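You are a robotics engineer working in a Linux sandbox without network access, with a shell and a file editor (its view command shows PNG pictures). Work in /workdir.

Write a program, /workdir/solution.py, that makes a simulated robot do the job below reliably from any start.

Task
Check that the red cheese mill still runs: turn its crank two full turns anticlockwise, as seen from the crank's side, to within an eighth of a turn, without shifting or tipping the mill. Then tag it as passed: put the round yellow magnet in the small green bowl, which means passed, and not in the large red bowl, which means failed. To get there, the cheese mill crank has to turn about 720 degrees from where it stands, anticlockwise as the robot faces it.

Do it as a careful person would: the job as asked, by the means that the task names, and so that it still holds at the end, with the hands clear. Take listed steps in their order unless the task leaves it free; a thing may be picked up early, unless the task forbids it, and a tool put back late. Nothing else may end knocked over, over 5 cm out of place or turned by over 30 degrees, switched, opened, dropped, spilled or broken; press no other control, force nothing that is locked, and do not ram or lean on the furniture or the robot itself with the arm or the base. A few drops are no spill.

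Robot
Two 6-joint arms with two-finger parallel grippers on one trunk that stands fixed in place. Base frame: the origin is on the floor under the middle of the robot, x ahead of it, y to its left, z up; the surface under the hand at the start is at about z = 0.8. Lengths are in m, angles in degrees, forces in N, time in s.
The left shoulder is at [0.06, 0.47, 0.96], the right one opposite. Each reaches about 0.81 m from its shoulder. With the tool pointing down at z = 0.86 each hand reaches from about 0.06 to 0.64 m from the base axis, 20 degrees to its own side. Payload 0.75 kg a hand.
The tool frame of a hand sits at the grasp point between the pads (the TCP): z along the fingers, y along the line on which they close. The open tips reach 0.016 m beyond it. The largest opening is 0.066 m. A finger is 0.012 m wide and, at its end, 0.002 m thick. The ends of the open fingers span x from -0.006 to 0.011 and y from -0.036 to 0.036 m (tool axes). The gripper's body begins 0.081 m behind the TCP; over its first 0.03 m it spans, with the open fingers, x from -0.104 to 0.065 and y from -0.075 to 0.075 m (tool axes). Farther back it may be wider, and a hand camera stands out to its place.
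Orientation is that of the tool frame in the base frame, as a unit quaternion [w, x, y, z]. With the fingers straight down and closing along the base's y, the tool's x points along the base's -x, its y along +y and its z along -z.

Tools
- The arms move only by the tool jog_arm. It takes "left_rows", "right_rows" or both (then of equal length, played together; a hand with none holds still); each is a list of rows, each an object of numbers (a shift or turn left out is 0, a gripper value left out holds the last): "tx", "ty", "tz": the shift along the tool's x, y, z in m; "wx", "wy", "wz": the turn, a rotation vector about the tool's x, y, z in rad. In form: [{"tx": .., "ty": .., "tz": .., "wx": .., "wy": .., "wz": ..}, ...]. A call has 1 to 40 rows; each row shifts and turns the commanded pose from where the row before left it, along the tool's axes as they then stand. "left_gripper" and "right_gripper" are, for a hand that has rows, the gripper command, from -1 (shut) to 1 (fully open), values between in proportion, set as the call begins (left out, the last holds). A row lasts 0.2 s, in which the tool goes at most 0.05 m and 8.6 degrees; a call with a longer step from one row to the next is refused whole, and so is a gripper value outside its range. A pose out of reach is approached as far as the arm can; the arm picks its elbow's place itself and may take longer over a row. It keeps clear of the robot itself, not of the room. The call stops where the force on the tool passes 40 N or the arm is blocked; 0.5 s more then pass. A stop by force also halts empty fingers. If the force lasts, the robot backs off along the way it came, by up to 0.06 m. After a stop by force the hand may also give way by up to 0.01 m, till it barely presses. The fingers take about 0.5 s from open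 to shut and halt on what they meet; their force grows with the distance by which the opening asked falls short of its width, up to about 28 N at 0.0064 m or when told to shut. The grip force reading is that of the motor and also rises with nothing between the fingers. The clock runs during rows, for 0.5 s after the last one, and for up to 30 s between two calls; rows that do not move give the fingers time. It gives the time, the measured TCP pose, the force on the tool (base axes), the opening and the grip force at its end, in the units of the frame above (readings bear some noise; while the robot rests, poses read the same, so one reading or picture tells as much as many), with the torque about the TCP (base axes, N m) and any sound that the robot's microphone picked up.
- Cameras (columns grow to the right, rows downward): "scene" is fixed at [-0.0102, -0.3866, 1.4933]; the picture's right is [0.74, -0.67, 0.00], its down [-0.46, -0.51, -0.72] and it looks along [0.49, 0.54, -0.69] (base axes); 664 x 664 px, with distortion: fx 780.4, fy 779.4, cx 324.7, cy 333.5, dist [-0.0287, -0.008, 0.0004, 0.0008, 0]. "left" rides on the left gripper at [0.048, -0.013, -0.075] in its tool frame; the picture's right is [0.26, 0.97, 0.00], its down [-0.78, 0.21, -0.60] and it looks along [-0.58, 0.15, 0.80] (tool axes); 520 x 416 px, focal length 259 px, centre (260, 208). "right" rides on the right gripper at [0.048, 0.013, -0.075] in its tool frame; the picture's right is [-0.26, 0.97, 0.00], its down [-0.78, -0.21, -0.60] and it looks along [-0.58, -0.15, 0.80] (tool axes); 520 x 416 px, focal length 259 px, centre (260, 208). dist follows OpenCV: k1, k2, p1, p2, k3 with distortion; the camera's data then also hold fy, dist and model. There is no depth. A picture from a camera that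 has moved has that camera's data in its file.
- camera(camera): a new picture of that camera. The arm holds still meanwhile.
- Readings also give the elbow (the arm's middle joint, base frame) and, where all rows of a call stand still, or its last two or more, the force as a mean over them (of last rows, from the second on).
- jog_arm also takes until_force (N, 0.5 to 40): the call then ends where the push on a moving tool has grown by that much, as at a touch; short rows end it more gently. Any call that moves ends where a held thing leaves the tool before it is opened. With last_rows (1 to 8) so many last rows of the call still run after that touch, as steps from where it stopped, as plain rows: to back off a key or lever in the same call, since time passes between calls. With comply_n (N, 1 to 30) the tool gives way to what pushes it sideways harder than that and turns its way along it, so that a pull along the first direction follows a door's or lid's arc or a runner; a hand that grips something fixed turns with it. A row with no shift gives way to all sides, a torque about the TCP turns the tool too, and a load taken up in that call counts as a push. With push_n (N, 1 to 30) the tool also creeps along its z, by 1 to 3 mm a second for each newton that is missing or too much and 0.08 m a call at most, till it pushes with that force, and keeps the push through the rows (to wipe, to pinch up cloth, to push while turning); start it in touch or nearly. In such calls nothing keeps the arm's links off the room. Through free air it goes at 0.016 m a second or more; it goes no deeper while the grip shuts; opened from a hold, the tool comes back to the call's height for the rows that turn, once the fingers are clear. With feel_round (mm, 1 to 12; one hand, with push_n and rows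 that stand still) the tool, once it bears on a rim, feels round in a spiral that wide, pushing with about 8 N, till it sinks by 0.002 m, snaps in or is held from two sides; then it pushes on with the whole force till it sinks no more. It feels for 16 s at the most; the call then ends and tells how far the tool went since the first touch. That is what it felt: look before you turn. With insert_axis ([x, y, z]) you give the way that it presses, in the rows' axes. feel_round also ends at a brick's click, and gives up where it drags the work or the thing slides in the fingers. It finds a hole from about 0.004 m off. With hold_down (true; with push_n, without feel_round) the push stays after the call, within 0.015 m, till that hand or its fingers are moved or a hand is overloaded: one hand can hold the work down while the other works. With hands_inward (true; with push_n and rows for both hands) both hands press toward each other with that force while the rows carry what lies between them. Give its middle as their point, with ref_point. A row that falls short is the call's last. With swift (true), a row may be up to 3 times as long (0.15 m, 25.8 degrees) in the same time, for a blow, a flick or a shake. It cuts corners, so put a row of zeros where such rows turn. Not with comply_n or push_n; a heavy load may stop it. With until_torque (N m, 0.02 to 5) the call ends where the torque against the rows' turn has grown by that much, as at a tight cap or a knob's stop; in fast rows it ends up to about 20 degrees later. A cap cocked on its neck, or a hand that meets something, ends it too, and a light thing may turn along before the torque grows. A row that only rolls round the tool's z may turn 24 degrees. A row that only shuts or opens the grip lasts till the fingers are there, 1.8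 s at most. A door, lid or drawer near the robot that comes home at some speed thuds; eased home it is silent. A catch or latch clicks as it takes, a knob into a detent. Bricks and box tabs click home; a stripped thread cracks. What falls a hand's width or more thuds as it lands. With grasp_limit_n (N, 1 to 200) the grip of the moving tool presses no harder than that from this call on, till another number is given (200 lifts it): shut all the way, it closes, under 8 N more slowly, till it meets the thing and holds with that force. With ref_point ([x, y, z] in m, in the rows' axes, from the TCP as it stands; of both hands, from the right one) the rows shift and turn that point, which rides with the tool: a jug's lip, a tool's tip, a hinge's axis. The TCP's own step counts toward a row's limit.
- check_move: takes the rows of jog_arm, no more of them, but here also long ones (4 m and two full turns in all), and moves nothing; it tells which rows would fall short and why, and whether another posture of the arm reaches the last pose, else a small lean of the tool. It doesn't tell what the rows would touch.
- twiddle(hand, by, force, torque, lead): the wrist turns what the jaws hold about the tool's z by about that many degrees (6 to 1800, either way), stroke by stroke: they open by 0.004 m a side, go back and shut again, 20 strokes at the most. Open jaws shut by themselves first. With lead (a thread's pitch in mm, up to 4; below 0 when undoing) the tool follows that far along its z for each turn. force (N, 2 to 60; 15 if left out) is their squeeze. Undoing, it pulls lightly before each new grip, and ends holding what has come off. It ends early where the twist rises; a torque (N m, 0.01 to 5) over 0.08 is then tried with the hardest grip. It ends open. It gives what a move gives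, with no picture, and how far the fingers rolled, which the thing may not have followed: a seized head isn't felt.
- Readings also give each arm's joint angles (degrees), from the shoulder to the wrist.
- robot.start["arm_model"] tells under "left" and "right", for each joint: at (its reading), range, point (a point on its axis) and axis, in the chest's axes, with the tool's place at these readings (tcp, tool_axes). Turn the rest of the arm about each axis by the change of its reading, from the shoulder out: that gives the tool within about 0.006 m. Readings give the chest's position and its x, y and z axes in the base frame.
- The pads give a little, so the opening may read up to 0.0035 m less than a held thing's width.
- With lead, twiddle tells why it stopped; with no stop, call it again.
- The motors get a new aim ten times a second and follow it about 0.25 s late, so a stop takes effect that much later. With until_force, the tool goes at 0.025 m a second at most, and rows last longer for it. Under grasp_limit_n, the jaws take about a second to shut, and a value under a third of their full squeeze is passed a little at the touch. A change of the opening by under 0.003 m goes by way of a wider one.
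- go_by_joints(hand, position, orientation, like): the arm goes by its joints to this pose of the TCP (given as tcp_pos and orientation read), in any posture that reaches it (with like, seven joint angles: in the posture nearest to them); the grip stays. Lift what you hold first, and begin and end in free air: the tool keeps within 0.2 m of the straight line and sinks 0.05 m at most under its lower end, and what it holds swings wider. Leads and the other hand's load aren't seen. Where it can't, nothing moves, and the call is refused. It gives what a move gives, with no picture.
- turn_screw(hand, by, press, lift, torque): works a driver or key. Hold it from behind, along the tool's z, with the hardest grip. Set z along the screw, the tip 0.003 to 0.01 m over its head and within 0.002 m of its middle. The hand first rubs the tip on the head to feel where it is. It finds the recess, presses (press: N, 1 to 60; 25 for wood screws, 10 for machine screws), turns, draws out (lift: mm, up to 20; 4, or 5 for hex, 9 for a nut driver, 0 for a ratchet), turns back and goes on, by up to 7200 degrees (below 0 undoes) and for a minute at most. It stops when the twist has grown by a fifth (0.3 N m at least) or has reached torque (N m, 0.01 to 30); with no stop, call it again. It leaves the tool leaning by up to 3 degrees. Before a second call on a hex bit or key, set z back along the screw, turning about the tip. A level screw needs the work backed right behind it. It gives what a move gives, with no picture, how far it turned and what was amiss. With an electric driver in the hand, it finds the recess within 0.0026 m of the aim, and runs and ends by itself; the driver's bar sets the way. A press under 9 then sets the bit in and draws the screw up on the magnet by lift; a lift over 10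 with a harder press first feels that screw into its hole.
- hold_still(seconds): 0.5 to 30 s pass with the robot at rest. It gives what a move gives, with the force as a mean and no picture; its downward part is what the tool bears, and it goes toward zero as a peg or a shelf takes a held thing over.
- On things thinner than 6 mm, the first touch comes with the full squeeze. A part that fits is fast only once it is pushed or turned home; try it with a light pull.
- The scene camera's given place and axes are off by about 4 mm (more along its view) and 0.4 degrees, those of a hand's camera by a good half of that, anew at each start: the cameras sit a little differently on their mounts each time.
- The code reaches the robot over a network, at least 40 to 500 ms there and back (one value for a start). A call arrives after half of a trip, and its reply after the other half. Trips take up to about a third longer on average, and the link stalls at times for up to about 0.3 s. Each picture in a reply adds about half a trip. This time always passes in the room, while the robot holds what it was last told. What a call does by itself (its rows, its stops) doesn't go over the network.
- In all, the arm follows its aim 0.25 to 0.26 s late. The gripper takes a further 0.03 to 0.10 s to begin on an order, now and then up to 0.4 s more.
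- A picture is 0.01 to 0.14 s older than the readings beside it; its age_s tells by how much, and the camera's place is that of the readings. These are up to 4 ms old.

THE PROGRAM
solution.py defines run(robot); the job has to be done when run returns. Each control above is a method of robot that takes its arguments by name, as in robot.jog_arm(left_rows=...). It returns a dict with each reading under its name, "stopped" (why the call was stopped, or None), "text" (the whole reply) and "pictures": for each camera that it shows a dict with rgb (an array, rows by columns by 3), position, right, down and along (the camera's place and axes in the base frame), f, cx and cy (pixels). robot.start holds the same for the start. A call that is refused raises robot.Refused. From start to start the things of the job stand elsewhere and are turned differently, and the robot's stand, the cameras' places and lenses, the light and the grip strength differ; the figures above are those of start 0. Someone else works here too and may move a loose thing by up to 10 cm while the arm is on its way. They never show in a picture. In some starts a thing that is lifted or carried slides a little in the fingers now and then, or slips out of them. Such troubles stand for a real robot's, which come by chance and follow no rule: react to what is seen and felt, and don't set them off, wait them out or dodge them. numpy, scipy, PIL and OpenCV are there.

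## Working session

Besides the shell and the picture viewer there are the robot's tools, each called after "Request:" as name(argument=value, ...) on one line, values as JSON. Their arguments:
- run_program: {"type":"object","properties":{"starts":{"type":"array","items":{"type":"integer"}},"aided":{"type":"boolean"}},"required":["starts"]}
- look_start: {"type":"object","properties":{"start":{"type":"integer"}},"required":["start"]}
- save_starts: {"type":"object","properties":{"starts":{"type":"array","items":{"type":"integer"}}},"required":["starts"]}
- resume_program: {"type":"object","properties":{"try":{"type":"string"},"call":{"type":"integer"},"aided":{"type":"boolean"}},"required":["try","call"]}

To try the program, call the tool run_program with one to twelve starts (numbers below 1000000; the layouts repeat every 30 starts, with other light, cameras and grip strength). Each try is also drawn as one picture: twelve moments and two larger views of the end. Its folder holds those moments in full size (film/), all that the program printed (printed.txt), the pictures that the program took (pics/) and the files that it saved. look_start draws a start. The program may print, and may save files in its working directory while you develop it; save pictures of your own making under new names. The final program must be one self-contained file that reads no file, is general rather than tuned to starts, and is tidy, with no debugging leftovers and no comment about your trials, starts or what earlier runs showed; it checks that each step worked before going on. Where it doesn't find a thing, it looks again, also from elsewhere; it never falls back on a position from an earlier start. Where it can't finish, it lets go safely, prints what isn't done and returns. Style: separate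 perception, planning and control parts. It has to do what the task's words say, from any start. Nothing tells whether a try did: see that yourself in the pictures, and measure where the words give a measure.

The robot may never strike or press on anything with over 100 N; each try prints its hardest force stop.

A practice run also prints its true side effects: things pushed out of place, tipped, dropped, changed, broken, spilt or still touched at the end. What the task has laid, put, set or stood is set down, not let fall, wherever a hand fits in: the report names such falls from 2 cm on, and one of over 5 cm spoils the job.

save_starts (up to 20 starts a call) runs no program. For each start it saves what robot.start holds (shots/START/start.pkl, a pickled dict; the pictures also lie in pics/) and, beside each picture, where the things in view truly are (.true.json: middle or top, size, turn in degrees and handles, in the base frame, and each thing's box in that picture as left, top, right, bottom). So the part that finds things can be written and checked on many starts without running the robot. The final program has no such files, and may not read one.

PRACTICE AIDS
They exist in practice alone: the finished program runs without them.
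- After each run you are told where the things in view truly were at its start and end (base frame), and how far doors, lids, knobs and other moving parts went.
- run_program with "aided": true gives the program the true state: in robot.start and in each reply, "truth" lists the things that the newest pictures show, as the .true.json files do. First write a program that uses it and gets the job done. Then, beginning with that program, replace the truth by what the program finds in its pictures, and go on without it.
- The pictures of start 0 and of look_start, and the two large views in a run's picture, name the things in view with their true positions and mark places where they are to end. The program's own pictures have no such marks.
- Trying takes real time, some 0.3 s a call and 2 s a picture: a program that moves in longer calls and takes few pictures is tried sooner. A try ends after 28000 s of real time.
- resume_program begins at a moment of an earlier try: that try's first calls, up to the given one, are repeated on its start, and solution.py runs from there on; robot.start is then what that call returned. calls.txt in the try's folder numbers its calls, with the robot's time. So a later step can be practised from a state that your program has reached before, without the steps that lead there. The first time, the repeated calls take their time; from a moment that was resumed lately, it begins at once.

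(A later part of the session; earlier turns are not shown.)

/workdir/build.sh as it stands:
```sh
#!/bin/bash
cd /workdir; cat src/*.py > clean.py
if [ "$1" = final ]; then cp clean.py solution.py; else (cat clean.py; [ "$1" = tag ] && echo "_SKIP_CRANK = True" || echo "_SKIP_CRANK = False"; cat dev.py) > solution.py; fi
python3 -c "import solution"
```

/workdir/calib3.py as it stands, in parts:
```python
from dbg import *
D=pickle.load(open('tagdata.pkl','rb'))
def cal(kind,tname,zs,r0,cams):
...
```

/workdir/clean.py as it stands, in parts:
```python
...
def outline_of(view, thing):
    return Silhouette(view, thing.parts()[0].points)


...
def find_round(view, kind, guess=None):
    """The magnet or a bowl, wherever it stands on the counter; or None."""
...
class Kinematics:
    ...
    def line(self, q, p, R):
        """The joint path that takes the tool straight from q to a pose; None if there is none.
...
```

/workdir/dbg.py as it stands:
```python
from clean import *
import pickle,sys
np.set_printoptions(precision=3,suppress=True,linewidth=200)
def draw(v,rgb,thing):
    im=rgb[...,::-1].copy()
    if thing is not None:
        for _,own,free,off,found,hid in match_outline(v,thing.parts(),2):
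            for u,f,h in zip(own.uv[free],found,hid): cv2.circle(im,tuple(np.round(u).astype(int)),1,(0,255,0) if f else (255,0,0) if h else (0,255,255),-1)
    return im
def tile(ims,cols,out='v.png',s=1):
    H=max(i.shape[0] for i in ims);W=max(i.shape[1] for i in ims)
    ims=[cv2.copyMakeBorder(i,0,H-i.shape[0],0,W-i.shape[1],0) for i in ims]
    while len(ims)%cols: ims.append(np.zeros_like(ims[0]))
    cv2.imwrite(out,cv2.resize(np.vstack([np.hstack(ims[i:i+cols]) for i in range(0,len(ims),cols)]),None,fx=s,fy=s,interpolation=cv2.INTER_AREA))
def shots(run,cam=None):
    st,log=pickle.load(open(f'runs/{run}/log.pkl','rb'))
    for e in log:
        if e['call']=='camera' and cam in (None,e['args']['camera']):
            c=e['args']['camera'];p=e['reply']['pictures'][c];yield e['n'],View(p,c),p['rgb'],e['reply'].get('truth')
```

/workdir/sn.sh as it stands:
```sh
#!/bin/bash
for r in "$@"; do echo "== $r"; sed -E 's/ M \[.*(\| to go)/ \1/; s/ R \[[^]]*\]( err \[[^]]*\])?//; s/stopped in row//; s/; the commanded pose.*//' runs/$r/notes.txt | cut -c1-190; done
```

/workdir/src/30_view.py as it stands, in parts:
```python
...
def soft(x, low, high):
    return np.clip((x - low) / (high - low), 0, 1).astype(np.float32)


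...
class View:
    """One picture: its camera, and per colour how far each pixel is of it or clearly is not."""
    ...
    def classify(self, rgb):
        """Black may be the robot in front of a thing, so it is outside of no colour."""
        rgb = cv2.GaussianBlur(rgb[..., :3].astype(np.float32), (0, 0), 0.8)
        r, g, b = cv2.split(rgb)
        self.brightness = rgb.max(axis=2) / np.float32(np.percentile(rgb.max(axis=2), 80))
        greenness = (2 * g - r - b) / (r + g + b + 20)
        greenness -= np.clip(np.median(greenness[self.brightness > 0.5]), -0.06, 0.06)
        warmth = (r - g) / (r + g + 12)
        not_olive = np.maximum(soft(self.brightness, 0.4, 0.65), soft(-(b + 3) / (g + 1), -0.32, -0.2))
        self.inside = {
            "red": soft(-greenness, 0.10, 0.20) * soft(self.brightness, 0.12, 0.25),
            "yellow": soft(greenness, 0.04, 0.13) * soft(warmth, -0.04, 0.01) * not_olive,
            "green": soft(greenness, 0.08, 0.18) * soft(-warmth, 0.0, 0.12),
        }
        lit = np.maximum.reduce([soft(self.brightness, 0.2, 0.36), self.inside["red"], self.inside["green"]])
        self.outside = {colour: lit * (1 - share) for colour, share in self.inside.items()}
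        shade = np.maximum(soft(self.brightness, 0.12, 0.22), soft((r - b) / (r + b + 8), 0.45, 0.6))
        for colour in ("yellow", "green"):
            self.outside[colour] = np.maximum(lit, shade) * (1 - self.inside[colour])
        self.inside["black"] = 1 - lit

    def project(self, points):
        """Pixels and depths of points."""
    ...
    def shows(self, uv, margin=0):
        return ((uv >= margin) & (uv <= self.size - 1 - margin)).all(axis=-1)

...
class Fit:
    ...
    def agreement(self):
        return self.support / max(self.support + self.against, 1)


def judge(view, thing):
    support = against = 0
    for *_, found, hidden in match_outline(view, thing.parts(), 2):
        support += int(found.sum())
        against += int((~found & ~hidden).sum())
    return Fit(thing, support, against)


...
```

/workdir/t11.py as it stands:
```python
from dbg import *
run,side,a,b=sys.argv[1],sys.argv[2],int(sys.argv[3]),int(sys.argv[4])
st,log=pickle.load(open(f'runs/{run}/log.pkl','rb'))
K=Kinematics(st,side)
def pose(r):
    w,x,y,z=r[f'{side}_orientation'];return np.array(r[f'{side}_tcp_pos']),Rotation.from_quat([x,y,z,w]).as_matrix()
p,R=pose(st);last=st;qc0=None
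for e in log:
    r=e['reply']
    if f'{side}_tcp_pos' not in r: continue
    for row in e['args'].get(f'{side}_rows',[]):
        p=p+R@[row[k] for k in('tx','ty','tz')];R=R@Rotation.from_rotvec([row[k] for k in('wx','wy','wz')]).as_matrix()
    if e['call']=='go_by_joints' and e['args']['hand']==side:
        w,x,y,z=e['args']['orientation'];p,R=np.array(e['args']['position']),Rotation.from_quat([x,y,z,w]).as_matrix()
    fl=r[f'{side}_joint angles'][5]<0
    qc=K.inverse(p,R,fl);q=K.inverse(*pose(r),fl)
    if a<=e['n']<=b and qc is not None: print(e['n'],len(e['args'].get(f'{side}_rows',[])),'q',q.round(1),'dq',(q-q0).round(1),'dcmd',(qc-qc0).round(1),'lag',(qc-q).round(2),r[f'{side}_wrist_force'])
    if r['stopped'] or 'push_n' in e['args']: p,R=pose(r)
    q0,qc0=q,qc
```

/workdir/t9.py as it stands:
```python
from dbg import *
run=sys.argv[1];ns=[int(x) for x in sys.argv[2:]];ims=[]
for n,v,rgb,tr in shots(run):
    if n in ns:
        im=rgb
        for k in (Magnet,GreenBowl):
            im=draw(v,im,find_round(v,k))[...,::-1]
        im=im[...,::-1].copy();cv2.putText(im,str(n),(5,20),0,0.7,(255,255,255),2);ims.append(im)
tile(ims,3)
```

View /workdir/v.png

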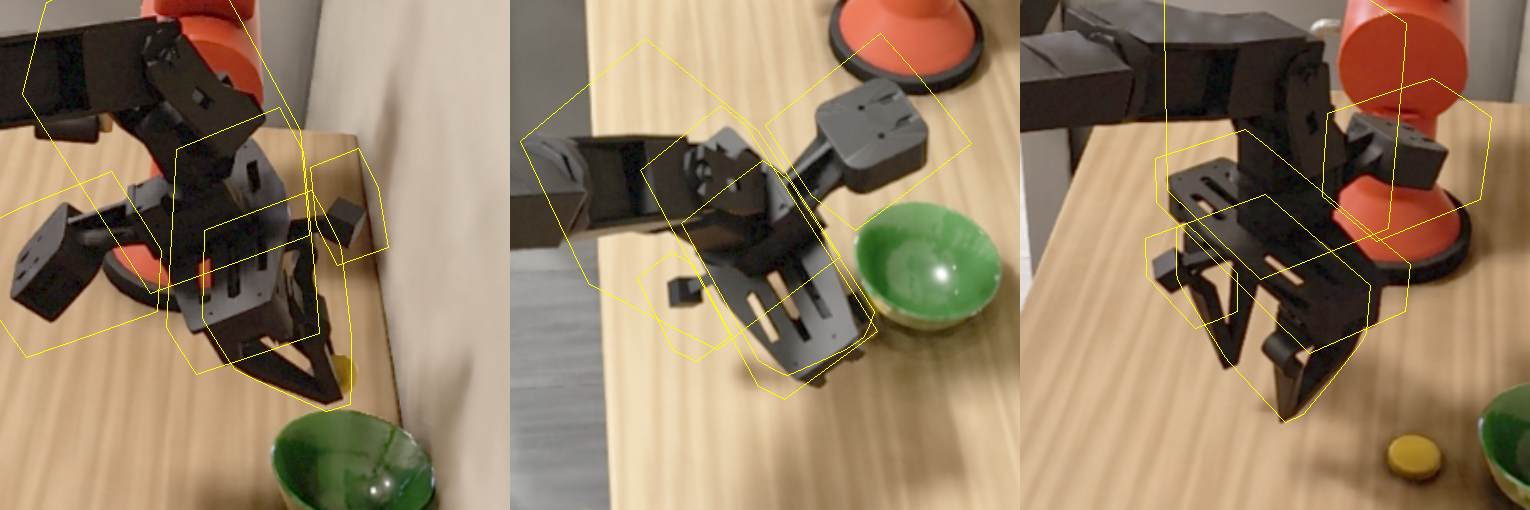

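```bash
cd /workdir; ./build.sh tag
```

```text
(no output)
```

Request:
run_program(starts=[41,42,44,51,30,34,35,37,39,53,56,45], aided=true)

```text
start 41: the program ran to its end; ended at 72 s after 32 calls; force stops 0; side effects: none; picture: runs/014_start41/film.png
truly, at the start (base frame, m): cheese mill crank middle [0.432, 0.2, 0.9], turned to -0.0 degrees (shut 0.0, open 360.0); fridge magnet middle [0.29, -0.085, 0.804], turned -146.0 degrees; ramekin middle [0.528, 0.035, 0.821], turned -25.0 degrees; rotary cheese mill middle [0.51, 0.194, 0.923], turned -180.0 degrees; mixing bowl middle [0.49, -0.169, 0.836], turned 90.0 degrees
truly, at the end (base frame, m): fridge magnet middle [0.532, 0.03, 0.808], turned 35.0 degrees; ramekin middle [0.528, 0.033, 0.821], turned -28.0 degrees; rotary cheese mill middle [0.51, 0.194, 0.923], turned -180.0 degrees; mixing bowl middle [0.49, -0.169, 0.836], turned 90.0 degrees
truly, parts that move: cheese mill crank turns from 0 (shut) to 360 (open) degrees: -0 at the start, -0 to -0 on the way, -0 at the end; dog walking cupboard door turns from 0 (shut) to 88 (open) degrees: 0 at the start, 0 to 0 on the way, 0 at the end
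Done: the crank has turned 0 degrees and the magnet lies in the green bowl.

start 42: the program ran to its end; ended at 420 s after 145 calls; force stops 0; side effects: none; picture: runs/014_start42/film.png
truly, at the start (base frame, m): cheese mill crank middle [0.432, 0.2, 0.9], turned to -0.0 degrees (shut 0.0, open 360.0); fridge magnet middle [0.398, 0.128, 0.804], turned -147.0 degrees; ramekin middle [0.35, -0.017, 0.821], turned 70.0 degrees; rotary cheese mill middle [0.51, 0.194, 0.923], turned 180.0 degrees; mixing bowl middle [0.49, -0.175, 0.836], turned 90.0 degrees
truly, at the end (base frame, m): cheese mill crank middle [0.432, 0.2, 0.9], turned to -0.0 degrees (shut 0.0, open 360.0); fridge magnet middle [0.398, 0.128, 0.804], turned -147.0 degrees; ramekin middle [0.35, -0.017, 0.821], turned 70.0 degrees; rotary cheese mill middle [0.51, 0.194, 0.923], turned 180.0 degrees; mixing bowl middle [0.49, -0.175, 0.836], turned 90.0 degrees
truly, parts that move: cheese mill crank turns from 0 (shut) to 360 (open) degrees: -0 at the start, -0 to -0 on the way, -0 at the end; dog walking cupboard door turns from 0 (shut) to 88 (open) degrees: 0 at the start, 0 to 0 on the way, 0 at the end
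Not done: the crank is turned, but the magnet is not in the green bowl (the hand cannot get at the magnet).

start 44: the program ran to its end; ended at 56 s after 28 calls; force stops 0; side effects: none; picture: runs/014_start44/film.png
truly, at the start (base frame, m): cheese mill crank middle [0.532, 0.15, 0.9], turned to -0.0 degrees (shut 0.0, open 360.0); fridge magnet middle [0.487, -0.14, 0.804], turned 39.0 degrees; ramekin middle [0.681, -0.155, 0.821], turned 108.0 degrees; rotary cheese mill middle [0.61, 0.144, 0.923], turned 180.0 degrees
truly, at the end (base frame, m): cheese mill crank middle [0.532, 0.15, 0.9], turned to -0.0 degrees (shut 0.0, open 360.0); fridge magnet middle [0.68, -0.161, 0.808], turned -163.0 degrees; ramekin middle [0.681, -0.155, 0.821], turned 108.0 degrees
truly, parts that move: cheese mill crank turns from 0 (shut) to 360 (open) degrees: -0 at the start, -0 to -0 on the way, -0 at the end; dog walking cupboard door turns from 0 (shut) to 88 (open) degrees: 0 at the start, 0 to 0 on the way, 0 at the end
Done: the crank has turned 0 degrees and the magnet lies in the green bowl.

start 51: the program ran to its end; ended at 78 s after 31 calls; force stops 0; side effects: none; picture: runs/014_start51/film.png
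truly, at the start (base frame, m): cheese mill crank middle [0.482, 0.15, 0.9], turned to -0.0 degrees (shut 0.0, open 360.0); fridge magnet middle [0.396, -0.112, 0.804], turned 142.0 degrees; ramekin middle [0.62, -0.066, 0.821], turned -89.0 degrees; mixing bowl middle [0.54, -0.235, 0.836], turned 90.0 degrees; rotary cheese mill middle [0.56, 0.144, 0.923], turned 180.0 degrees
truly, at the end (base frame, m): cheese mill crank middle [0.482, 0.15, 0.9], turned to -0.0 degrees (shut 0.0, open 360.0); fridge magnet middle [0.628, -0.073, 0.808], turned -1.0 degrees; ramekin middle [0.622, -0.071, 0.821], turned -99.0 degrees; rotary cheese mill middle [0.56, 0.144, 0.923], turned 180.0 degrees
truly, parts that move: cheese mill crank turns from 0 (shut) to 360 (open) degrees: -0 at the start, -0 to -0 on the way, -0 at the end; dog walking cupboard door turns from 0 (shut) to 88 (open) degrees: 0 at the start, 0 to 0 on the way, 0 at the end
Done: the crank has turned 0 degrees and the magnet lies in the green bowl.

start 30: the program ran to its end; ended at 64 s after 27 calls; force stops 0; side effects: none; picture: runs/014_start30/film.png
truly, at the start (base frame, m): cheese mill crank middle [0.432, 0.15, 0.9], turned to -0.0 degrees (shut 0.0, open 360.0); fridge magnet middle [0.404, -0.176, 0.804], turned 76.0 degrees; ramekin middle [0.494, -0.135, 0.821], turned 176.0 degrees; rotary cheese mill middle [0.51, 0.144, 0.923], turned 180.0 degrees; mixing bowl middle [0.49, -0.374, 0.836], turned 90.0 degrees
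truly, at the end (base frame, m): cheese mill crank middle [0.432, 0.15, 0.9], turned to -0.0 degrees (shut 0.0, open 360.0); fridge magnet middle [0.498, -0.139, 0.808], turned -158.0 degrees; ramekin middle [0.494, -0.135, 0.821], turned 176.0 degrees; rotary cheese mill middle [0.51, 0.144, 0.923], turned 180.0 degrees; mixing bowl middle [0.49, -0.374, 0.836], turned 90.0 degrees
truly, parts that move: cheese mill crank turns from 0 (shut) to 360 (open) degrees: -0 at the start, -0 to -0 on the way, -0 at the end
Done: the crank has turned 0 degrees and the magnet lies in the green bowl.

start 34: the program ran to its end; ended at 60 s after 25 calls; force stops 0; side effects: none; picture: runs/014_start34/film.png
truly, at the start (base frame, m): cheese mill crank middle [0.482, 0.15, 0.9], turned to -0.0 degrees (shut 0.0, open 360.0); fridge magnet middle [0.515, -0.231, 0.804], turned -8.0 degrees; ramekin middle [0.579, -0.139, 0.821], turned 2.0 degrees; rotary cheese mill middle [0.56, 0.144, 0.923], turned 180.0 degrees; mixing bowl middle [0.54, -0.435, 0.836], turned 90.0 degrees
truly, at the end (base frame, m): cheese mill crank middle [0.482, 0.15, 0.9], turned to -0.0 degrees (shut 0.0, open 360.0); fridge magnet middle [0.582, -0.14, 0.808], turned 172.0 degrees; ramekin middle [0.579, -0.139, 0.821], turned 2.0 degrees; rotary cheese mill middle [0.56, 0.144, 0.923], turned 180.0 degrees; mixing bowl middle [0.54, -0.435, 0.836], turned 90.0 degrees
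truly, parts that move: cheese mill crank turns from 0 (shut) to 360 (open) degrees: -0 at the start, -0 to -0 on the way, -0 at the end
Done: the crank has turned 0 degrees and the magnet lies in the green bowl.

start 35: the program ran to its end; ended at 61 s after 23 calls; force stops 0; side effects: none; picture: runs/014_start35/film.png
truly, at the start (base frame, m): cheese mill crank middle [0.532, 0.15, 0.9], turned to -0.0 degrees (shut 0.0, open 360.0); fridge magnet middle [0.438, -0.01, 0.804], turned 157.0 degrees; ramekin middle [0.585, -0.004, 0.821], turned 78.0 degrees; rotary cheese mill middle [0.61, 0.144, 0.923], turned -180.0 degrees; mixing bowl middle [0.59, -0.328, 0.836], turned 90.0 degrees
truly, at the end (base frame, m): cheese mill crank middle [0.532, 0.15, 0.9], turned to -0.0 degrees (shut 0.0, open 360.0); fridge magnet middle [0.581, -0.008, 0.808], turned -174.0 degrees; ramekin middle [0.586, -0.005, 0.821], turned 75.0 degrees
truly, parts that move: cheese mill crank turns from 0 (shut) to 360 (open) degrees: -0 at the start, -0 to -0 on the way, -0 at the end; dog walking cupboard door turns from 0 (shut) to 88 (open) degrees: 0 at the start, 0 to 0 on the way, 0 at the end
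Done: the crank has turned 0 degrees and the magnet lies in the green bowl.

start 37: the program ran to its end; ended at 57 s after 25 calls; force stops 0; side effects: none; picture: runs/014_start37/film.png
truly, at the start (base frame, m): cheese mill crank middle [0.532, 0.1, 0.9], turned to -0.0 degrees (shut 0.0, open 360.0); fridge magnet middle [0.407, -0.303, 0.804], turned -76.0 degrees; ramekin middle [0.665, -0.254, 0.821], turned -134.0 degrees; rotary cheese mill middle [0.61, 0.094, 0.923], turned 180.0 degrees; mixing bowl middle [0.59, -0.509, 0.836], turned 90.0 degrees
truly, at the end (base frame, m): cheese mill crank middle [0.532, 0.1, 0.9], turned to -0.0 degrees (shut 0.0, open 360.0); fridge magnet middle [0.665, -0.248, 0.808], turned 102.0 degrees; ramekin middle [0.663, -0.25, 0.821], turned -125.0 degrees
truly, parts that move: cheese mill crank turns from 0 (shut) to 360 (open) degrees: -0 at the start, -0 to -0 on the way, -0 at the end
Done: the crank has turned 0 degrees and the magnet lies in the green bowl.

start 39: the program ran to its end; ended at 46 s after 23 calls; force stops 0; side effects: none; picture: runs/014_start39/film.png
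truly, at the start (base frame, m): cheese mill crank middle [0.432, 0.15, 0.9], turned to -0.0 degrees (shut 0.0, open 360.0); fridge magnet middle [0.352, -0.261, 0.804], turned 92.0 degrees; ramekin middle [0.443, -0.217, 0.821], turned 79.0 degrees; rotary cheese mill middle [0.51, 0.144, 0.923], turned -180.0 degrees; mixing bowl middle [0.49, -0.455, 0.836], turned 90.0 degrees
truly, at the end (base frame, m): cheese mill crank middle [0.432, 0.15, 0.9], turned to -0.0 degrees (shut 0.0, open 360.0); fridge magnet middle [0.436, -0.211, 0.808], turned 110.0 degrees; ramekin middle [0.435, -0.215, 0.821], turned 79.0 degrees; rotary cheese mill middle [0.51, 0.144, 0.923], turned -180.0 degrees; mixing bowl middle [0.49, -0.455, 0.836], turned 90.0 degrees
truly, parts that move: cheese mill crank turns from 0 (shut) to 360 (open) degrees: -0 at the start, -0 to -0 on the way, -0 at the end
Done: the crank has turned 0 degrees and the magnet lies in the green bowl.

start 53: the program ran to its end; ended at 63 s after 27 calls; force stops 0; side effects: none; picture: runs/014_start53/film.png
truly, at the start (base frame, m): cheese mill crank middle [0.482, 0.15, 0.9], turned to -0.0 degrees (shut 0.0, open 360.0); fridge magnet middle [0.416, -0.147, 0.804], turned -115.0 degrees; ramekin middle [0.484, -0.027, 0.821], turned -167.0 degrees; mixing bowl middle [0.54, -0.211, 0.836], turned 90.0 degrees; rotary cheese mill middle [0.56, 0.144, 0.923], turned 180.0 degrees
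truly, at the end (base frame, m): cheese mill crank middle [0.482, 0.15, 0.9], turned to -0.0 degrees (shut 0.0, open 360.0); fridge magnet middle [0.484, -0.016, 0.808], turned -74.0 degrees; ramekin middle [0.482, -0.021, 0.821], turned -167.0 degrees; rotary cheese mill middle [0.56, 0.144, 0.923], turned 180.0 degrees
truly, parts that move: cheese mill crank turns from 0 (shut) to 360 (open) degrees: -0 at the start, -0 to -0 on the way, -0 at the end; dog walking cupboard door turns from 0 (shut) to 88 (open) degrees: 0 at the start, 0 to 0 on the way, 0 at the end
Done: the crank has turned 0 degrees and the magnet lies in the green bowl.

start 56: the program ran to its end; ended at 61 s after 23 calls; force stops 0; side effects: none; picture: runs/014_start56/film.png
truly, at the start (base frame, m): cheese mill crank middle [0.432, 0.15, 0.9], turned to -0.0 degrees (shut 0.0, open 360.0); fridge magnet middle [0.43, -0.064, 0.804], turned -179.0 degrees; ramekin middle [0.537, -0.091, 0.821], turned -54.0 degrees; rotary cheese mill middle [0.51, 0.144, 0.923], turned 180.0 degrees; mixing bowl middle [0.554, -0.28, 0.836], turned 90.0 degrees
truly, at the end (base frame, m): cheese mill crank middle [0.432, 0.15, 0.9], turned to -0.0 degrees (shut 0.0, open 360.0); fridge magnet middle [0.589, -0.056, 0.808], turned 23.0 degrees; ramekin middle [0.584, -0.06, 0.821], turned -55.0 degrees; rotary cheese mill middle [0.51, 0.144, 0.923], turned 180.0 degrees
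truly, parts that move: cheese mill crank turns from 0 (shut) to 360 (open) degrees: -0 at the start, -0 to -0 on the way, -0 at the end
Done: the crank has turned 0 degrees and the magnet lies in the green bowl.

start 45: the program ran to its end; ended at 58 s after 27 calls; force stops 0; side effects: none; picture: runs/014_start45/film.png
truly, at the start (base frame, m): cheese mill crank middle [0.432, 0.15, 0.9], turned to -0.0 degrees (shut 0.0, open 360.0); fridge magnet middle [0.349, -0.152, 0.804], turned 173.0 degrees; ramekin middle [0.454, -0.021, 0.821], turned -174.0 degrees; mixing bowl middle [0.455, -0.28, 0.836], turned 90.0 degrees; rotary cheese mill middle [0.51, 0.144, 0.923], turned -180.0 degrees
truly, at the end (base frame, m): cheese mill crank middle [0.432, 0.15, 0.9], turned to -0.0 degrees (shut 0.0, open 360.0); fridge magnet middle [0.455, -0.018, 0.808], turned 79.0 degrees; ramekin middle [0.454, -0.024, 0.821], turned -177.0 degrees; mixing bowl middle [0.455, -0.28, 0.836], turned 90.0 degrees; rotary cheese mill middle [0.51, 0.144, 0.923], turned -180.0 degrees
truly, parts that move: cheese mill crank turns from 0 (shut) to 360 (open) degrees: -0 at the start, -0 to -0 on the way, -0 at the end; dog walking cupboard door turns from 0 (shut) to 88 (open) degrees: 0 at the start, 0 to 0 on the way, 0 at the end
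Done: the crank has turned 0 degrees and the magnet lies in the green bowl.
```

```bash
cd /workdir; ./sn.sh 014_start42 | head -40 | cut -c1-150; grep -h 'FAILED\|STOP' runs/014_*/notes.txt | sort | uniq -c; ./sn.sh 014_start39 014_start51 014_start37 | grep -A8 'grip 0.0 ' | cut -c1-130
```

```text
== 014_start42
#3 t=6 scene GreenBowl,MillBody,RedBowl off [0. 0. 0.] w 0.066 G [ 0.35  -0.011] err [0. 6.] 
  reach R None az 60 lean -10 merit -1 room 174 cost 5
#5 t=12 right GreenBowl,Magnet,MillBody,RedBowl off [0. 0. 0.] w 0.066 M [0.399 0.115] err [  1. -13.] G [ 0.35  -0.011] err [0. 6.] 
  reach R Magnet az -160 lean 35 merit -31 room 11 cost 5
  reach R GreenBowl az 60 lean 0 merit -9 room 58 cost 9
  reach L Magnet az -160 lean 20 merit -14 room 21 cost 3
  reach L GreenBowl az -60 lean 0 merit -9 room 43 cost 9
  #7 grip 0.054 -> 0.054 [0.1954 0.3013 1.0991] [4.2, -3.3, 0.3]
  reach L Magnet az -160 lean 20 merit -14 room 21 cost 3
#9 t=31 left Magnet off [-10.  15.  -9.] w 0.054 | to go tool [ -9. -17.  94.] dz -91 F [-6.0, 9.4, 1.5] z 0.8991 
#11 t=33 left Magnet off [ -8.  16. -13.] w 0.054 | to go tool [ 2.  3. 88.] dz -82 F [10.3, -15.9, -3.7] z 0.8869 
#13 t=36 left  off [ -8.  16. -13.] w 0.054 M [0.399 0.115] err [  1. -13.] G [ 0.35  -0.011] err [0. 6.] 
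#14 t=36 scene GreenBowl,MillBody,RedBowl off [ -8.  16. -13.] w 0.054 M [0.399 0.115] err [  1. -13.] G [ 0.35  -0.011] err [0. 6.] 
  reach R None az 60 lean -10 merit -1 room 175 cost 5
#17 t=49 right GreenBowl,Magnet,MillBody off [0. 0. 0.] w 0.066 M [0.399 0.115] err [  1. -13.] G [ 0.35  -0.011] err [0. 6.] 
  reach R Magnet az 30 lean -30 merit -33 room 9 cost 4
#19 t=53 right Magnet,MillBody off [ 8. 13. -7.] w 0.066 | to go tool [-10.   2. 102.] dz -83 F [-9.4, -25.1, -0.1] z 0.8952 
  reach R Magnet az 60 lean -30 merit -43 room 7 cost 4
#21 t=57 right Magnet,MillBody off [ 1. 15. -7.] w 0.066 | to go tool [-4.  5. 80.] dz -67 F [15.0, 25.4, -3.0] z 0.8795 
#23 t=60 right Magnet,MillBody off [ 4. 18. -9.] w 0.066 | to go tool [ 4. -0. 44.] dz -40 F [-14.7, -26.5, 1.2] z 0.8509 
  no reach Magnet
  FAILED the hand cannot get at the magnet
  #25 grip 0.066 -> 0.066 [ 0.198  -0.3318  1.1017] [5.8, 7.6, 4.8]
#26 t=68 scene GreenBowl,MillBody,RedBowl off [ 4. 18. -9.] w 0.066 M [0.399 0.115] err [  1. -13.] G [ 0.35  -0.011] err [0. 6.] 
  reach R None az 60 lean -10 merit -1 room 175 cost 5
#28 t=74 right GreenBowl,Magnet,MillBody off [ 4. 18. -9.] w 0.066 M [0.399 0.115] err [  1. -13.] G [ 0.35  -0.011] err [0. 6.] 
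  no reach Magnet
  reach R GreenBowl az 60 lean 0 merit -9 room 56 cost 9
  reach L Magnet az -160 lean 20 merit -14 room 21 cost 3
  reach L GreenBowl az -60 lean 0 merit -9 room 44 cost 9
  #30 grip 0.054 -> 0.054 [0.1974 0.3023 1.1006] [2.1, -2.6, 1.1]
  reach L Magnet az -160 lean 20 merit -14 room 21 cost 3
#32 t=92 left Magnet off [-10.  15.  -9.] w 0.054 | to go tool [ -8. -16.  96.] dz -93 F [-7.1, 13.9, 0.5] z 0.9011 
#34 t=94 left Magnet off [ -8.  15. -14.] w 0.054 | to go tool [-1.  2. 90.] dz -85 F [10.2, -16.5, -3.3] z 0.8885 
#36 t=98 left  off [ -8.  15. -14.] w 0.054 M [0.399 0.115] err [  1. -13.] G [ 0.35  -0.011] err [0. 6.] 
#37 t=98 scene GreenBowl,MillBody,RedBowl off [ -8.  15. -14.] w 0.054 M [0.399 0.115] err [  1. -13.] G [ 0.35  -0.011] err [0. 6.] 
  reach R None az 60 lean -10 merit -1 room 175 cost 5
#40 t=110 right GreenBowl,Magnet,MillBody off [0. 0. 0.] w 0.066 M [0.399 0.115] err [  1. -13.] G [ 0.35  -0.011] err [0. 6.] 
  reach R Magnet az 30 lean -30 merit -35 room 8 cost 4
      8   FAILED the hand cannot get at the magnet
      1   FAILED the magnet is not in the fingers
      1   FAILED the right arm was stopped: stopped in row 5 (right hand): the held thing left the tool; the commanded pose is now the measured one
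      1   STOP 22 stopped in row 5 (right hand): the held thing left the tool; the commanded pose is now the measured one
  #12 grip 0.0 -> 0.0286 [ 0.3524 -0.2606  0.8162] [2.6, 2.5, 8.0]
  reach R GreenBowl az 40 lean -10 merit -11 room 29 cost 11
#15 t=30 right GreenBowl off [-2. -6. -0.] w 0.0286 | to go tool [-1.  2. 79.] dz -78 F [2.1, 2.2, 6.0] z 0.906 
#17 t=32 right GreenBowl off [-2. -7. -0.] w 0.0286 | to go tool [-2.  1. 57.] dz -56 F [1.7, 1.6, 6.5] z 0.8836 
  #19 grip 0.036 -> 0.0364 [ 0.4392 -0.2143  0.8236] [-3.6, -2.7, 3.4]
#21 t=40 right GreenBowl,Magnet off [-11.  -4.   1.] w 0.0365 | to go tool [ 3.  9. 73.] dz -73 F [0.6, 0.6, -8.7] z 0.9016 TAGGED
  #23 grip 0.066 -> 0.0657 [ 0.1972 -0.3334  1.1013] [8.1, 5.7, 8.4]
cpu 6.707490294
== 014_start51
--
  #18 grip 0.0 -> 0.0282 [ 0.4321 -0.146   0.8175] [-5.5, -4.7, 7.2]
  reach R GreenBowl az -160 lean 35 merit -40 room 13 cost 23
#22 t=54 right GreenBowl off [-7. -4. -3.] w 0.0282 | to go tool [  0. -11.  85.] dz -69 F [-19.6, -15.4, -1.0] z 0.9056 
#24 t=57 right GreenBowl off [-7. -5.  0.] w 0.0282 | to go tool [ 0. -1. 56.] dz -46 F [-21.0, -19.7, -1.2] z 0.8855 
  #26 grip 0.036 -> 0.0363 [ 0.6266 -0.0619  0.8386] [-23.1, -18.3, 1.1]
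#28 t=66 right GreenBowl,Magnet off [-4. -9.  1.] w 0.0364 | to go tool [ 6.  4. 75.] dz -58 F [22.4, 19.3, -1.0] z 0.8988 TAGGED
  #31 grip 0.066 -> 0.0661 [ 0.1953 -0.336   1.1016] [7.2, 5.3, 7.4]
cpu 9.555188183
== 014_start37
--
  #14 grip 0.0 -> 0.0282 [ 0.4098 -0.3068  0.8173] [-7.8, -2.9, 5.3]
  reach R GreenBowl az -180 lean 30 merit -31 room 19 cost 18
#17 t=37 right GreenBowl off [  4.  -6. -15.] w 0.0281 | to go tool [-13.   4.  82.] dz -78 F [-21.6, -9.3, -1.8] z 0.898 
#19 t=39 right GreenBowl off [  6.  -8. -16.] w 0.0281 | to go tool [ 2.  1. 60.] dz -51 F [4.7, 3.0, 5.9] z 0.8713 
  #21 grip 0.036 -> 0.0361 [ 0.6718 -0.2646  0.826 ] [-9.9, -3.5, 5.9]
#23 t=48 right GreenBowl,Magnet off [  4.  -4. -16.] w 0.0362 | to go tool [ 1. -5. 73.] dz -62 F [21.1, 8.4, -3.4] z 0.8817 TAGGE
  #25 grip 0.066 -> 0.0661 [ 0.1956 -0.3311  1.1028] [7.6, 5.7, 5.7]
cpu 8.448015503
```

```bash
cd /workdir; python3 t9.py 014_start42 5 9 11 13 19 23; cp v.png v2.png; python3 t9.py 014_start39 11 17 21; python3 - <<'E'
import cv2,numpy as np
a,c=[cv2.imread(f'/workdir/{n}.png') for n in ('v2','v')]
cv2.imwrite('/workdir/v.png',np.vstack([a,c]))
E
python3 t11.py 014_start39 right 10 22
```

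```text
11 8 q [ 35.5  17.6 117.2  -0.3  45.6  15.8] dq [ 0.   0.9  0.2 -0.  -1.   0. ] dcmd [0. 0. 0. 0. 0. 0.] lag [-0.06 -0.32  0.46 -0.05  0.63 -0.22] [2.7, 0.5, 10.4]
12 3 q [ 35.6  17.6 117.4  -0.1  45.2  15.8] dq [ 0.1 -0.   0.1  0.2 -0.3  0. ] dcmd [ 0.1  0.3 -0.5  0.1 -0.6  0.2] lag [-0.09  0.02 -0.14 -0.22  0.32 -0.05] [2.6, 2.5, 8.0]
13 4 q [ 35.6  15.7 116.4  -0.1  48.6  15.7] dq [-0.  -2.  -0.9 -0.   3.4 -0.1] dcmd [-0.  -4.2 -1.7  0.   3.7  0. ] lag [-0.07 -2.21 -0.91 -0.21  0.6   0.09] [0.2, 0.5, -10.6]
14 8 q [32.7 16.  99.5  1.6 54.4 -7.9] dq [ -2.9   0.4 -16.9   1.7   5.8 -23.7] dcmd [ -2.7   3.  -16.7   1.9   5.5 -23.8] lag [ 0.08  0.42 -0.7  -0.    0.31 -0.06] [2.1, 2.2, 6.0]
16 4 q [ 33.   18.6 100.2   1.5  51.7  -7.7] dq [ 0.2  2.6  0.7 -0.1 -2.7  0.3] dcmd [ 0.4  2.3  1.1 -0.4 -2.8  0.7] lag [ 0.24  0.12 -0.32 -0.34  0.16  0.33] [1.7, 1.6, 6.5]
18 12 q [ 33.4  26.1 101.1   1.7  43.4  -7.9] dq [ 0.4  7.5  0.9  0.2 -8.3 -0.2] dcmd [ 0.3  7.5  0.9  0.6 -8.4 -0.6] lag [ 0.09  0.06 -0.32  0.06  0.08 -0.04] [1.7, 0.0, 6.1]
19 3 q [ 33.4  26.3 101.    1.9  43.4  -8.1] dq [-0.   0.1 -0.1  0.2 -0.  -0.1] dcmd [0. 0. 0. 0. 0. 0.] lag [ 0.09 -0.09 -0.26 -0.14  0.08  0.1 ] [-3.6, -2.7, 3.4]
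20 15 q [32.9 16.6 99.5  1.2 54.7 -7.6] dq [-0.5 -9.7 -1.6 -0.7 11.2  0.4] dcmd [ -0.6 -11.7  -2.5  -0.7  11.7   0.6] lag [-0.07 -2.14 -1.16 -0.12  0.58  0.25] [0.6, 0.6, -8.7]
22 18 q [ 45.2 -31.1 110.7  -0.1  99.6  45.2] dq [ 12.3 -47.7  11.2  -1.4  44.9  52.8] dcmd [ 12.7 -46.2  12.   -1.6  44.6  53. ] lag [ 0.34 -0.69 -0.42 -0.32  0.24  0.49] [8.3, 7.0, 7.1]
```

View /workdir/v.png

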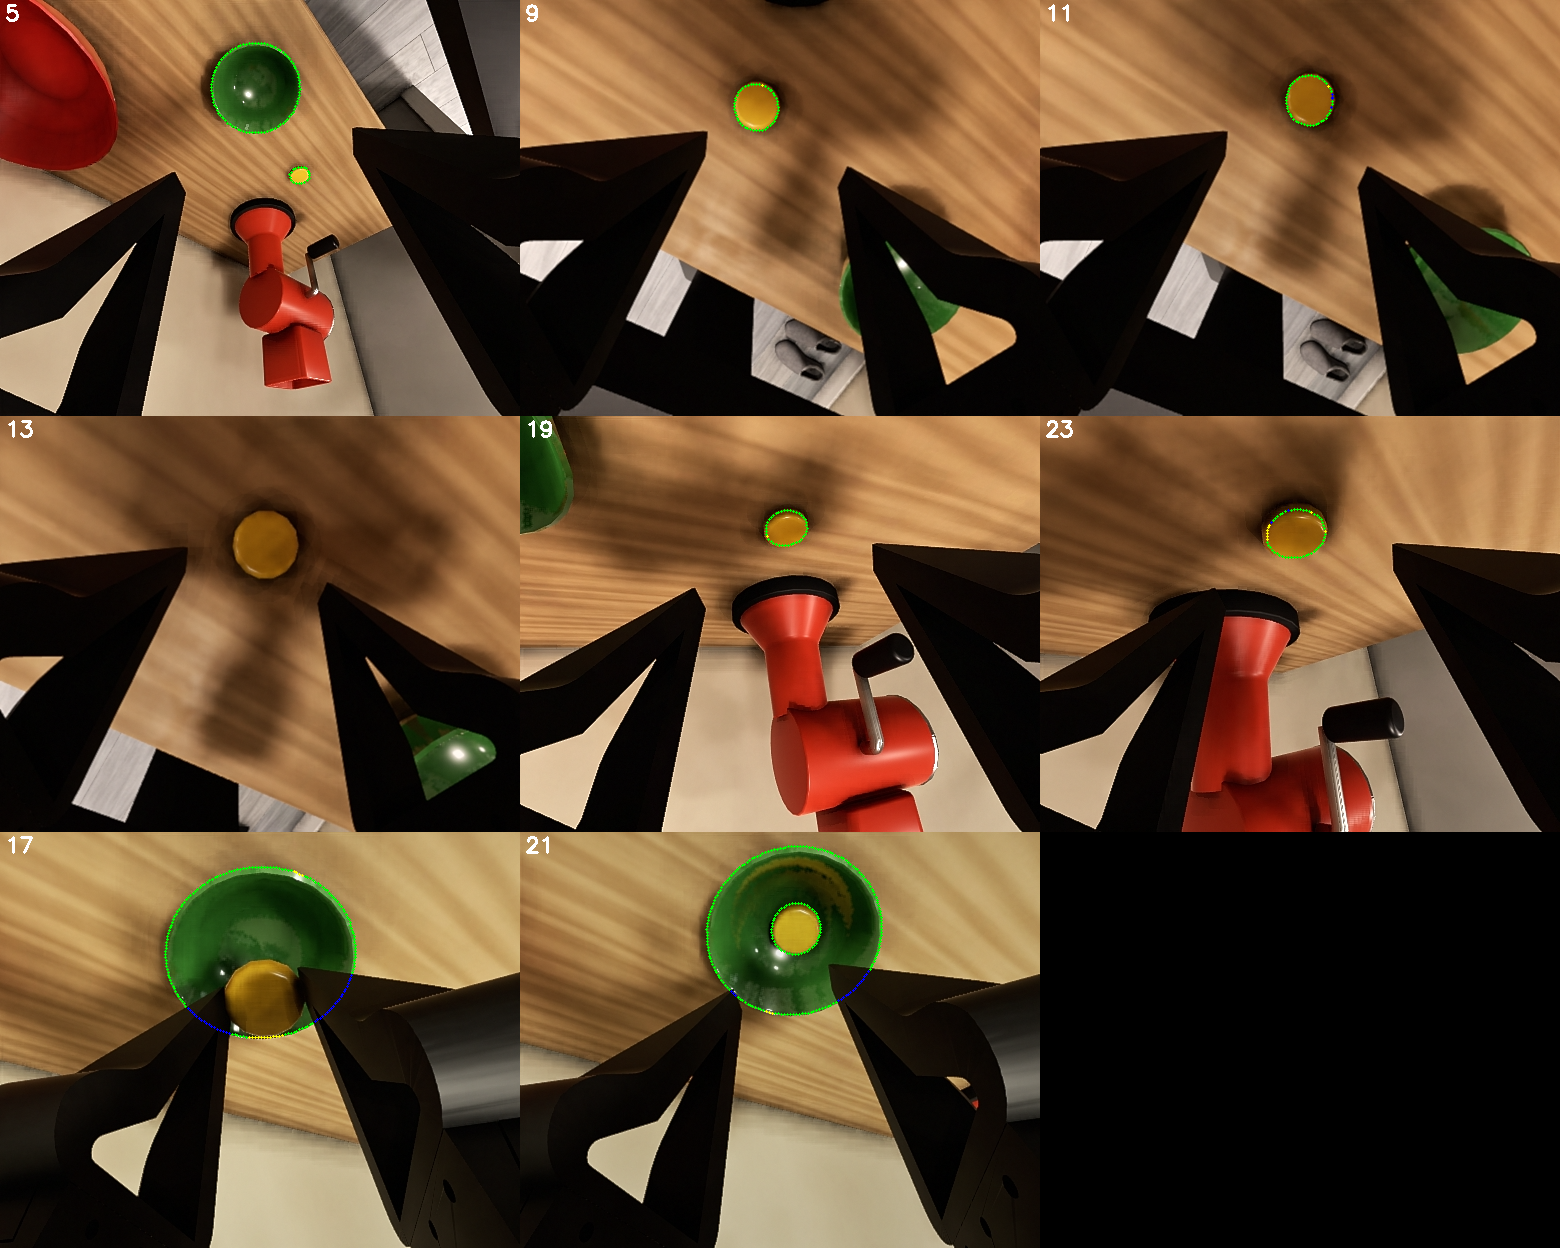

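```bash
cd /workdir; cat > t12.py <<'E'
from dbg import *
import glob,os
D=[]
for d in sorted(glob.glob('runs/01[1-9]_*')):
    run=os.path.basename(d);st,log=pickle.load(open(d+'/log.pkl','rb'));k=0
    for e in log:
        if e['call']=='camera' and e['reply'].get('truth'):
            c=e['args']['camera'];tr=e['reply']['truth']
            if run[:3]=='013' and e['n']<97: continue
            k+=1
            if k>16: break
            D.append((f"{run}#{e['n']}",c,e['reply']['pictures'][c],tr))
pickle.dump(D,open('tagdata2.pkl','wb'));print(len(D))
E
python3 t12.py; cat > t13.py <<'E'
from dbg import *
D=pickle.load(open('tagdata2.pkl','rb'))+pickle.load(open('tagdata.pkl','rb'))
W=700;canv=[np.full((W,W,3),255,np.uint8) for _ in range(2)]
rng=np.random.default_rng(0)
for name,cam,pic,tr in D:
    t=[t for t in tr if 'magnet' in t['name'] and 'box' in t]
    rgb=cv2.GaussianBlur(pic['rgb'].astype(np.float32),(0,0),0.8);r,g,b=cv2.split(rgb);br=rgb.max(2)/np.percentile(rgb.max(2),80)
    X=np.log((r+3)/(g+3));Y=np.log((b+3)/(g+3));lit=br>0.5
    mx,my=np.median(X[lit]),np.median(Y[lit])
    yy,xx=np.mgrid[:r.shape[0],:r.shape[1]];out=br>0.1;ins=out&False
    if t:
        l,u,rr,bb=t[0]['box'];q=np.hypot((xx-(l+rr)/2)/((rr-l)/2+1e-3),(yy-(u+bb)/2)/((bb-u)/2+1e-3));ins=(q<0.5)&(br>0.15);out&=q>1.5
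    for m,n,col in ((out,1500,(200,120,0)),(ins,60,(0,0,255))):
        i=np.flatnonzero(m)
        if len(i)==0: continue
        i=rng.choice(i,n)
        for c,(x,y) in zip(canv,((X.ravel()[i],Y.ravel()[i]),(np.log(br.ravel()[i])/3+0.6,Y.ravel()[i]))):
            u=np.clip(((x+0.4)/1.4*W).astype(int),0,W-1);v=np.clip(((0.3-y)/3.5*W).astype(int),0,W-1)
            if c is canv[1]: k=(X.ravel()[i]>0)&(X.ravel()[i]<0.6);u,v=u[k],v[k]
            c[v,u]=col
for c in canv:
    for y in np.arange(0,-3.1,-0.5): cv2.line(c,(0,int((0.3-y)/3.5*W)),(W,int((0.3-y)/3.5*W)),(0,0,0),1);cv2.putText(c,str(y),(0,int((0.3-y)/3.5*W)),0,0.4,(0,0,0))
for x in np.arange(-0.2,1,0.2): cv2.line(canv[0],(int((x+0.4)/1.4*W),0),(int((x+0.4)/1.4*W),W),(0,0,0),1);cv2.putText(canv[0],'%.1f'%x,(int((x+0.4)/1.4*W),12),0,0.4,(0,0,0))
for bb in (0.1,0.2,0.4,0.7,1,1.5): x=np.log(bb)/3+0.6;cv2.line(canv[1],(int((x+0.4)/1.4*W),0),(int((x+0.4)/1.4*W),W),(0,0,0),1);cv2.putText(canv[1],'%.1f'%bb,(int((x+0.4)/1.4*W),12),0,0.4,(0,0,0))
tile(canv,2)
E
python3 t13.py
```

```text
227
```

View /workdir/v.png

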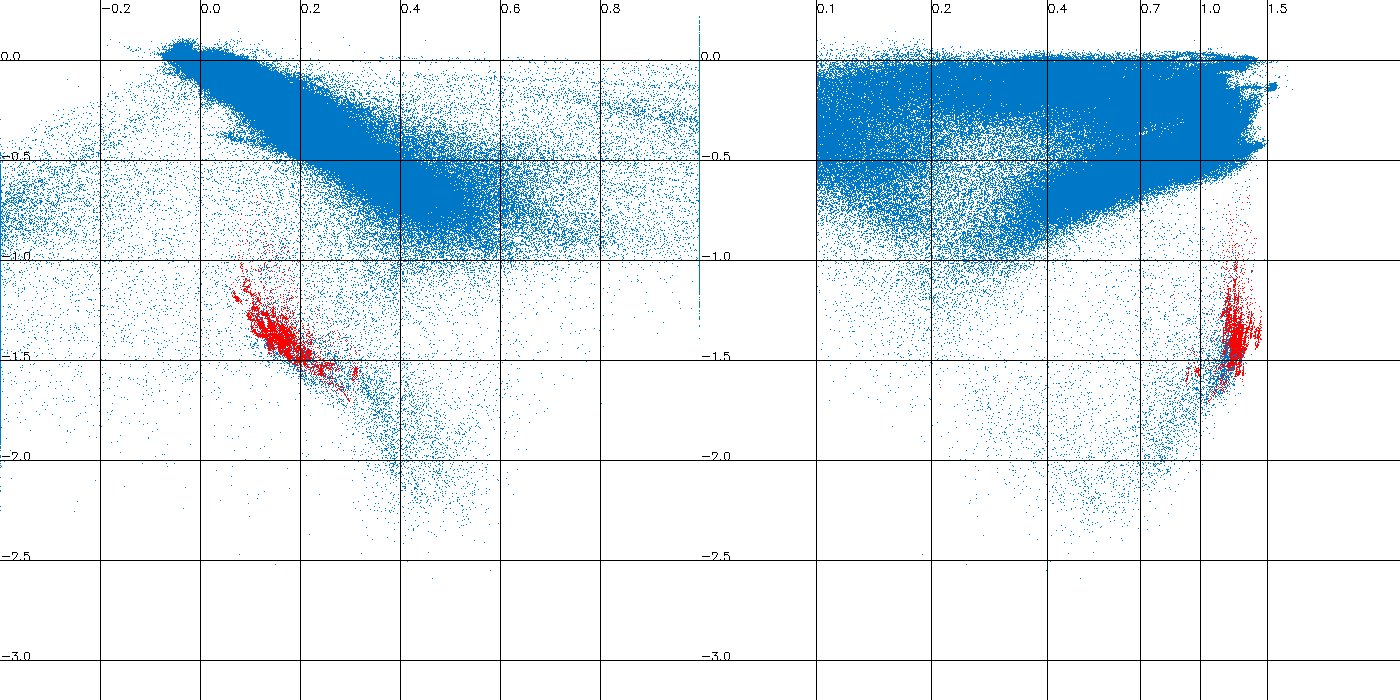

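```bash
cd /workdir; python3 - <<'E'
def sub(f,a,b):
    s=open(f).read(); assert a in s,(f,a); open(f,'w').write(s.replace(a,b))
sub('src/30_view.py','''        not_olive = np.maximum(soft(self.brightness, 0.4, 0.65), soft(-(b + 3) / (g + 1), -0.32, -0.2))
''','''        lack_of_blue = np.log((g + 3) / (b + 3)) + 0.55 * np.minimum(self.brightness, 1.2)
''')
sub('src/30_view.py','soft(greenness, 0.04, 0.13) * soft(warmth, -0.04, 0.01) * not_olive,','soft(lack_of_blue, 1.3, 1.6) * soft(warmth, -0.02, 0.02) * soft(-warmth, -0.38, -0.3),')
E
./build.sh tag; python3 t7.py | grep -v 'mixing\|ramekin'; cat > t14.py <<'E'
from dbg import *
D=pickle.load(open('tagdata2.pkl','rb'))
ims=[]
for K,nm in ((Magnet,'magnet'),(GreenBowl,'ramekin')):
    A=[]
    for name,cam,pic,tr in D:
        v=View(pic,cam);t=[t for t in tr if nm in t['name']];f=find_round(v,K)
        if t and t[0]['centre'][2]>0.822: continue
        if f is None:
            if t:
                uv,d=v.project(np.array(t[0]['centre']))
                if v.shows(uv,10) and d>0:
                    h=int(K.RADIUS*v.focal[0]/d*2+8);im=cv2.resize(cv2.getRectSubPix(pic['rgb'][...,::-1].copy(),(2*h,2*h),tuple(map(float,uv))),(150,150));cv2.putText(im,nm[0]+name[-10:],(2,12),0,0.45,(255,255,255));ims.append(im)
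            continue
        j=judge(v,f);e=np.linalg.norm(f.p[:2]-t[0]['centre'][:2]) if t else 9
        if e>0.03: print('BAD',name,nm,f.p,e)
        A.append([j.agreement(),j.support/len(outline_of(v,f).uv),e])
    print(nm,len(A),np.percentile(A,[0,5,50,100],axis=0).T)
print(len(ims));tile(ims[:70],10)
E
python3 t14.py
```

```text
BAD 18scene fridge magnet [-12.459  -9.876   0.004] [ 0.351 -0.179  0.8  ] 1.0 0.7142857142857143
BAD 18scenebowl fridge magnet [-12.256 -10.354   0.062] [ 0.351 -0.179  0.8  ] 1.0 1.0
('fridge magnet', True, 'ok') 59 median [-0.953 -0.842  0.075  1.     1.   ] p90 [ 7.973 10.28   0.327] p10 [1. 1.]
('fridge magnet', False, 'ok') 66 median [-1.002 -0.409  0.081  1.     1.   ] p90 [18.397 15.741  4.977] p10 [0.935 0.687]
('fridge magnet', False, 'none') 35
('fridge magnet', False, 'miss') 3
('fridge magnet', True, 'none') 5
magnet 163 [[0.792 0.924 1.    1.   ]
 [0.381 0.803 1.    1.   ]
 [0.    0.002 0.006 0.018]]
BAD 014_start41#11 ramekin [0.436 0.025 0.785] 0.09282176723062904
BAD 014_start41#13 ramekin [0.458 0.028 0.784] 0.0699627834660336
ramekin 142 [[0.69  0.727 0.927 1.   ]
 [0.358 0.423 0.798 1.   ]
 [0.002 0.003 0.007 0.093]]
65
```

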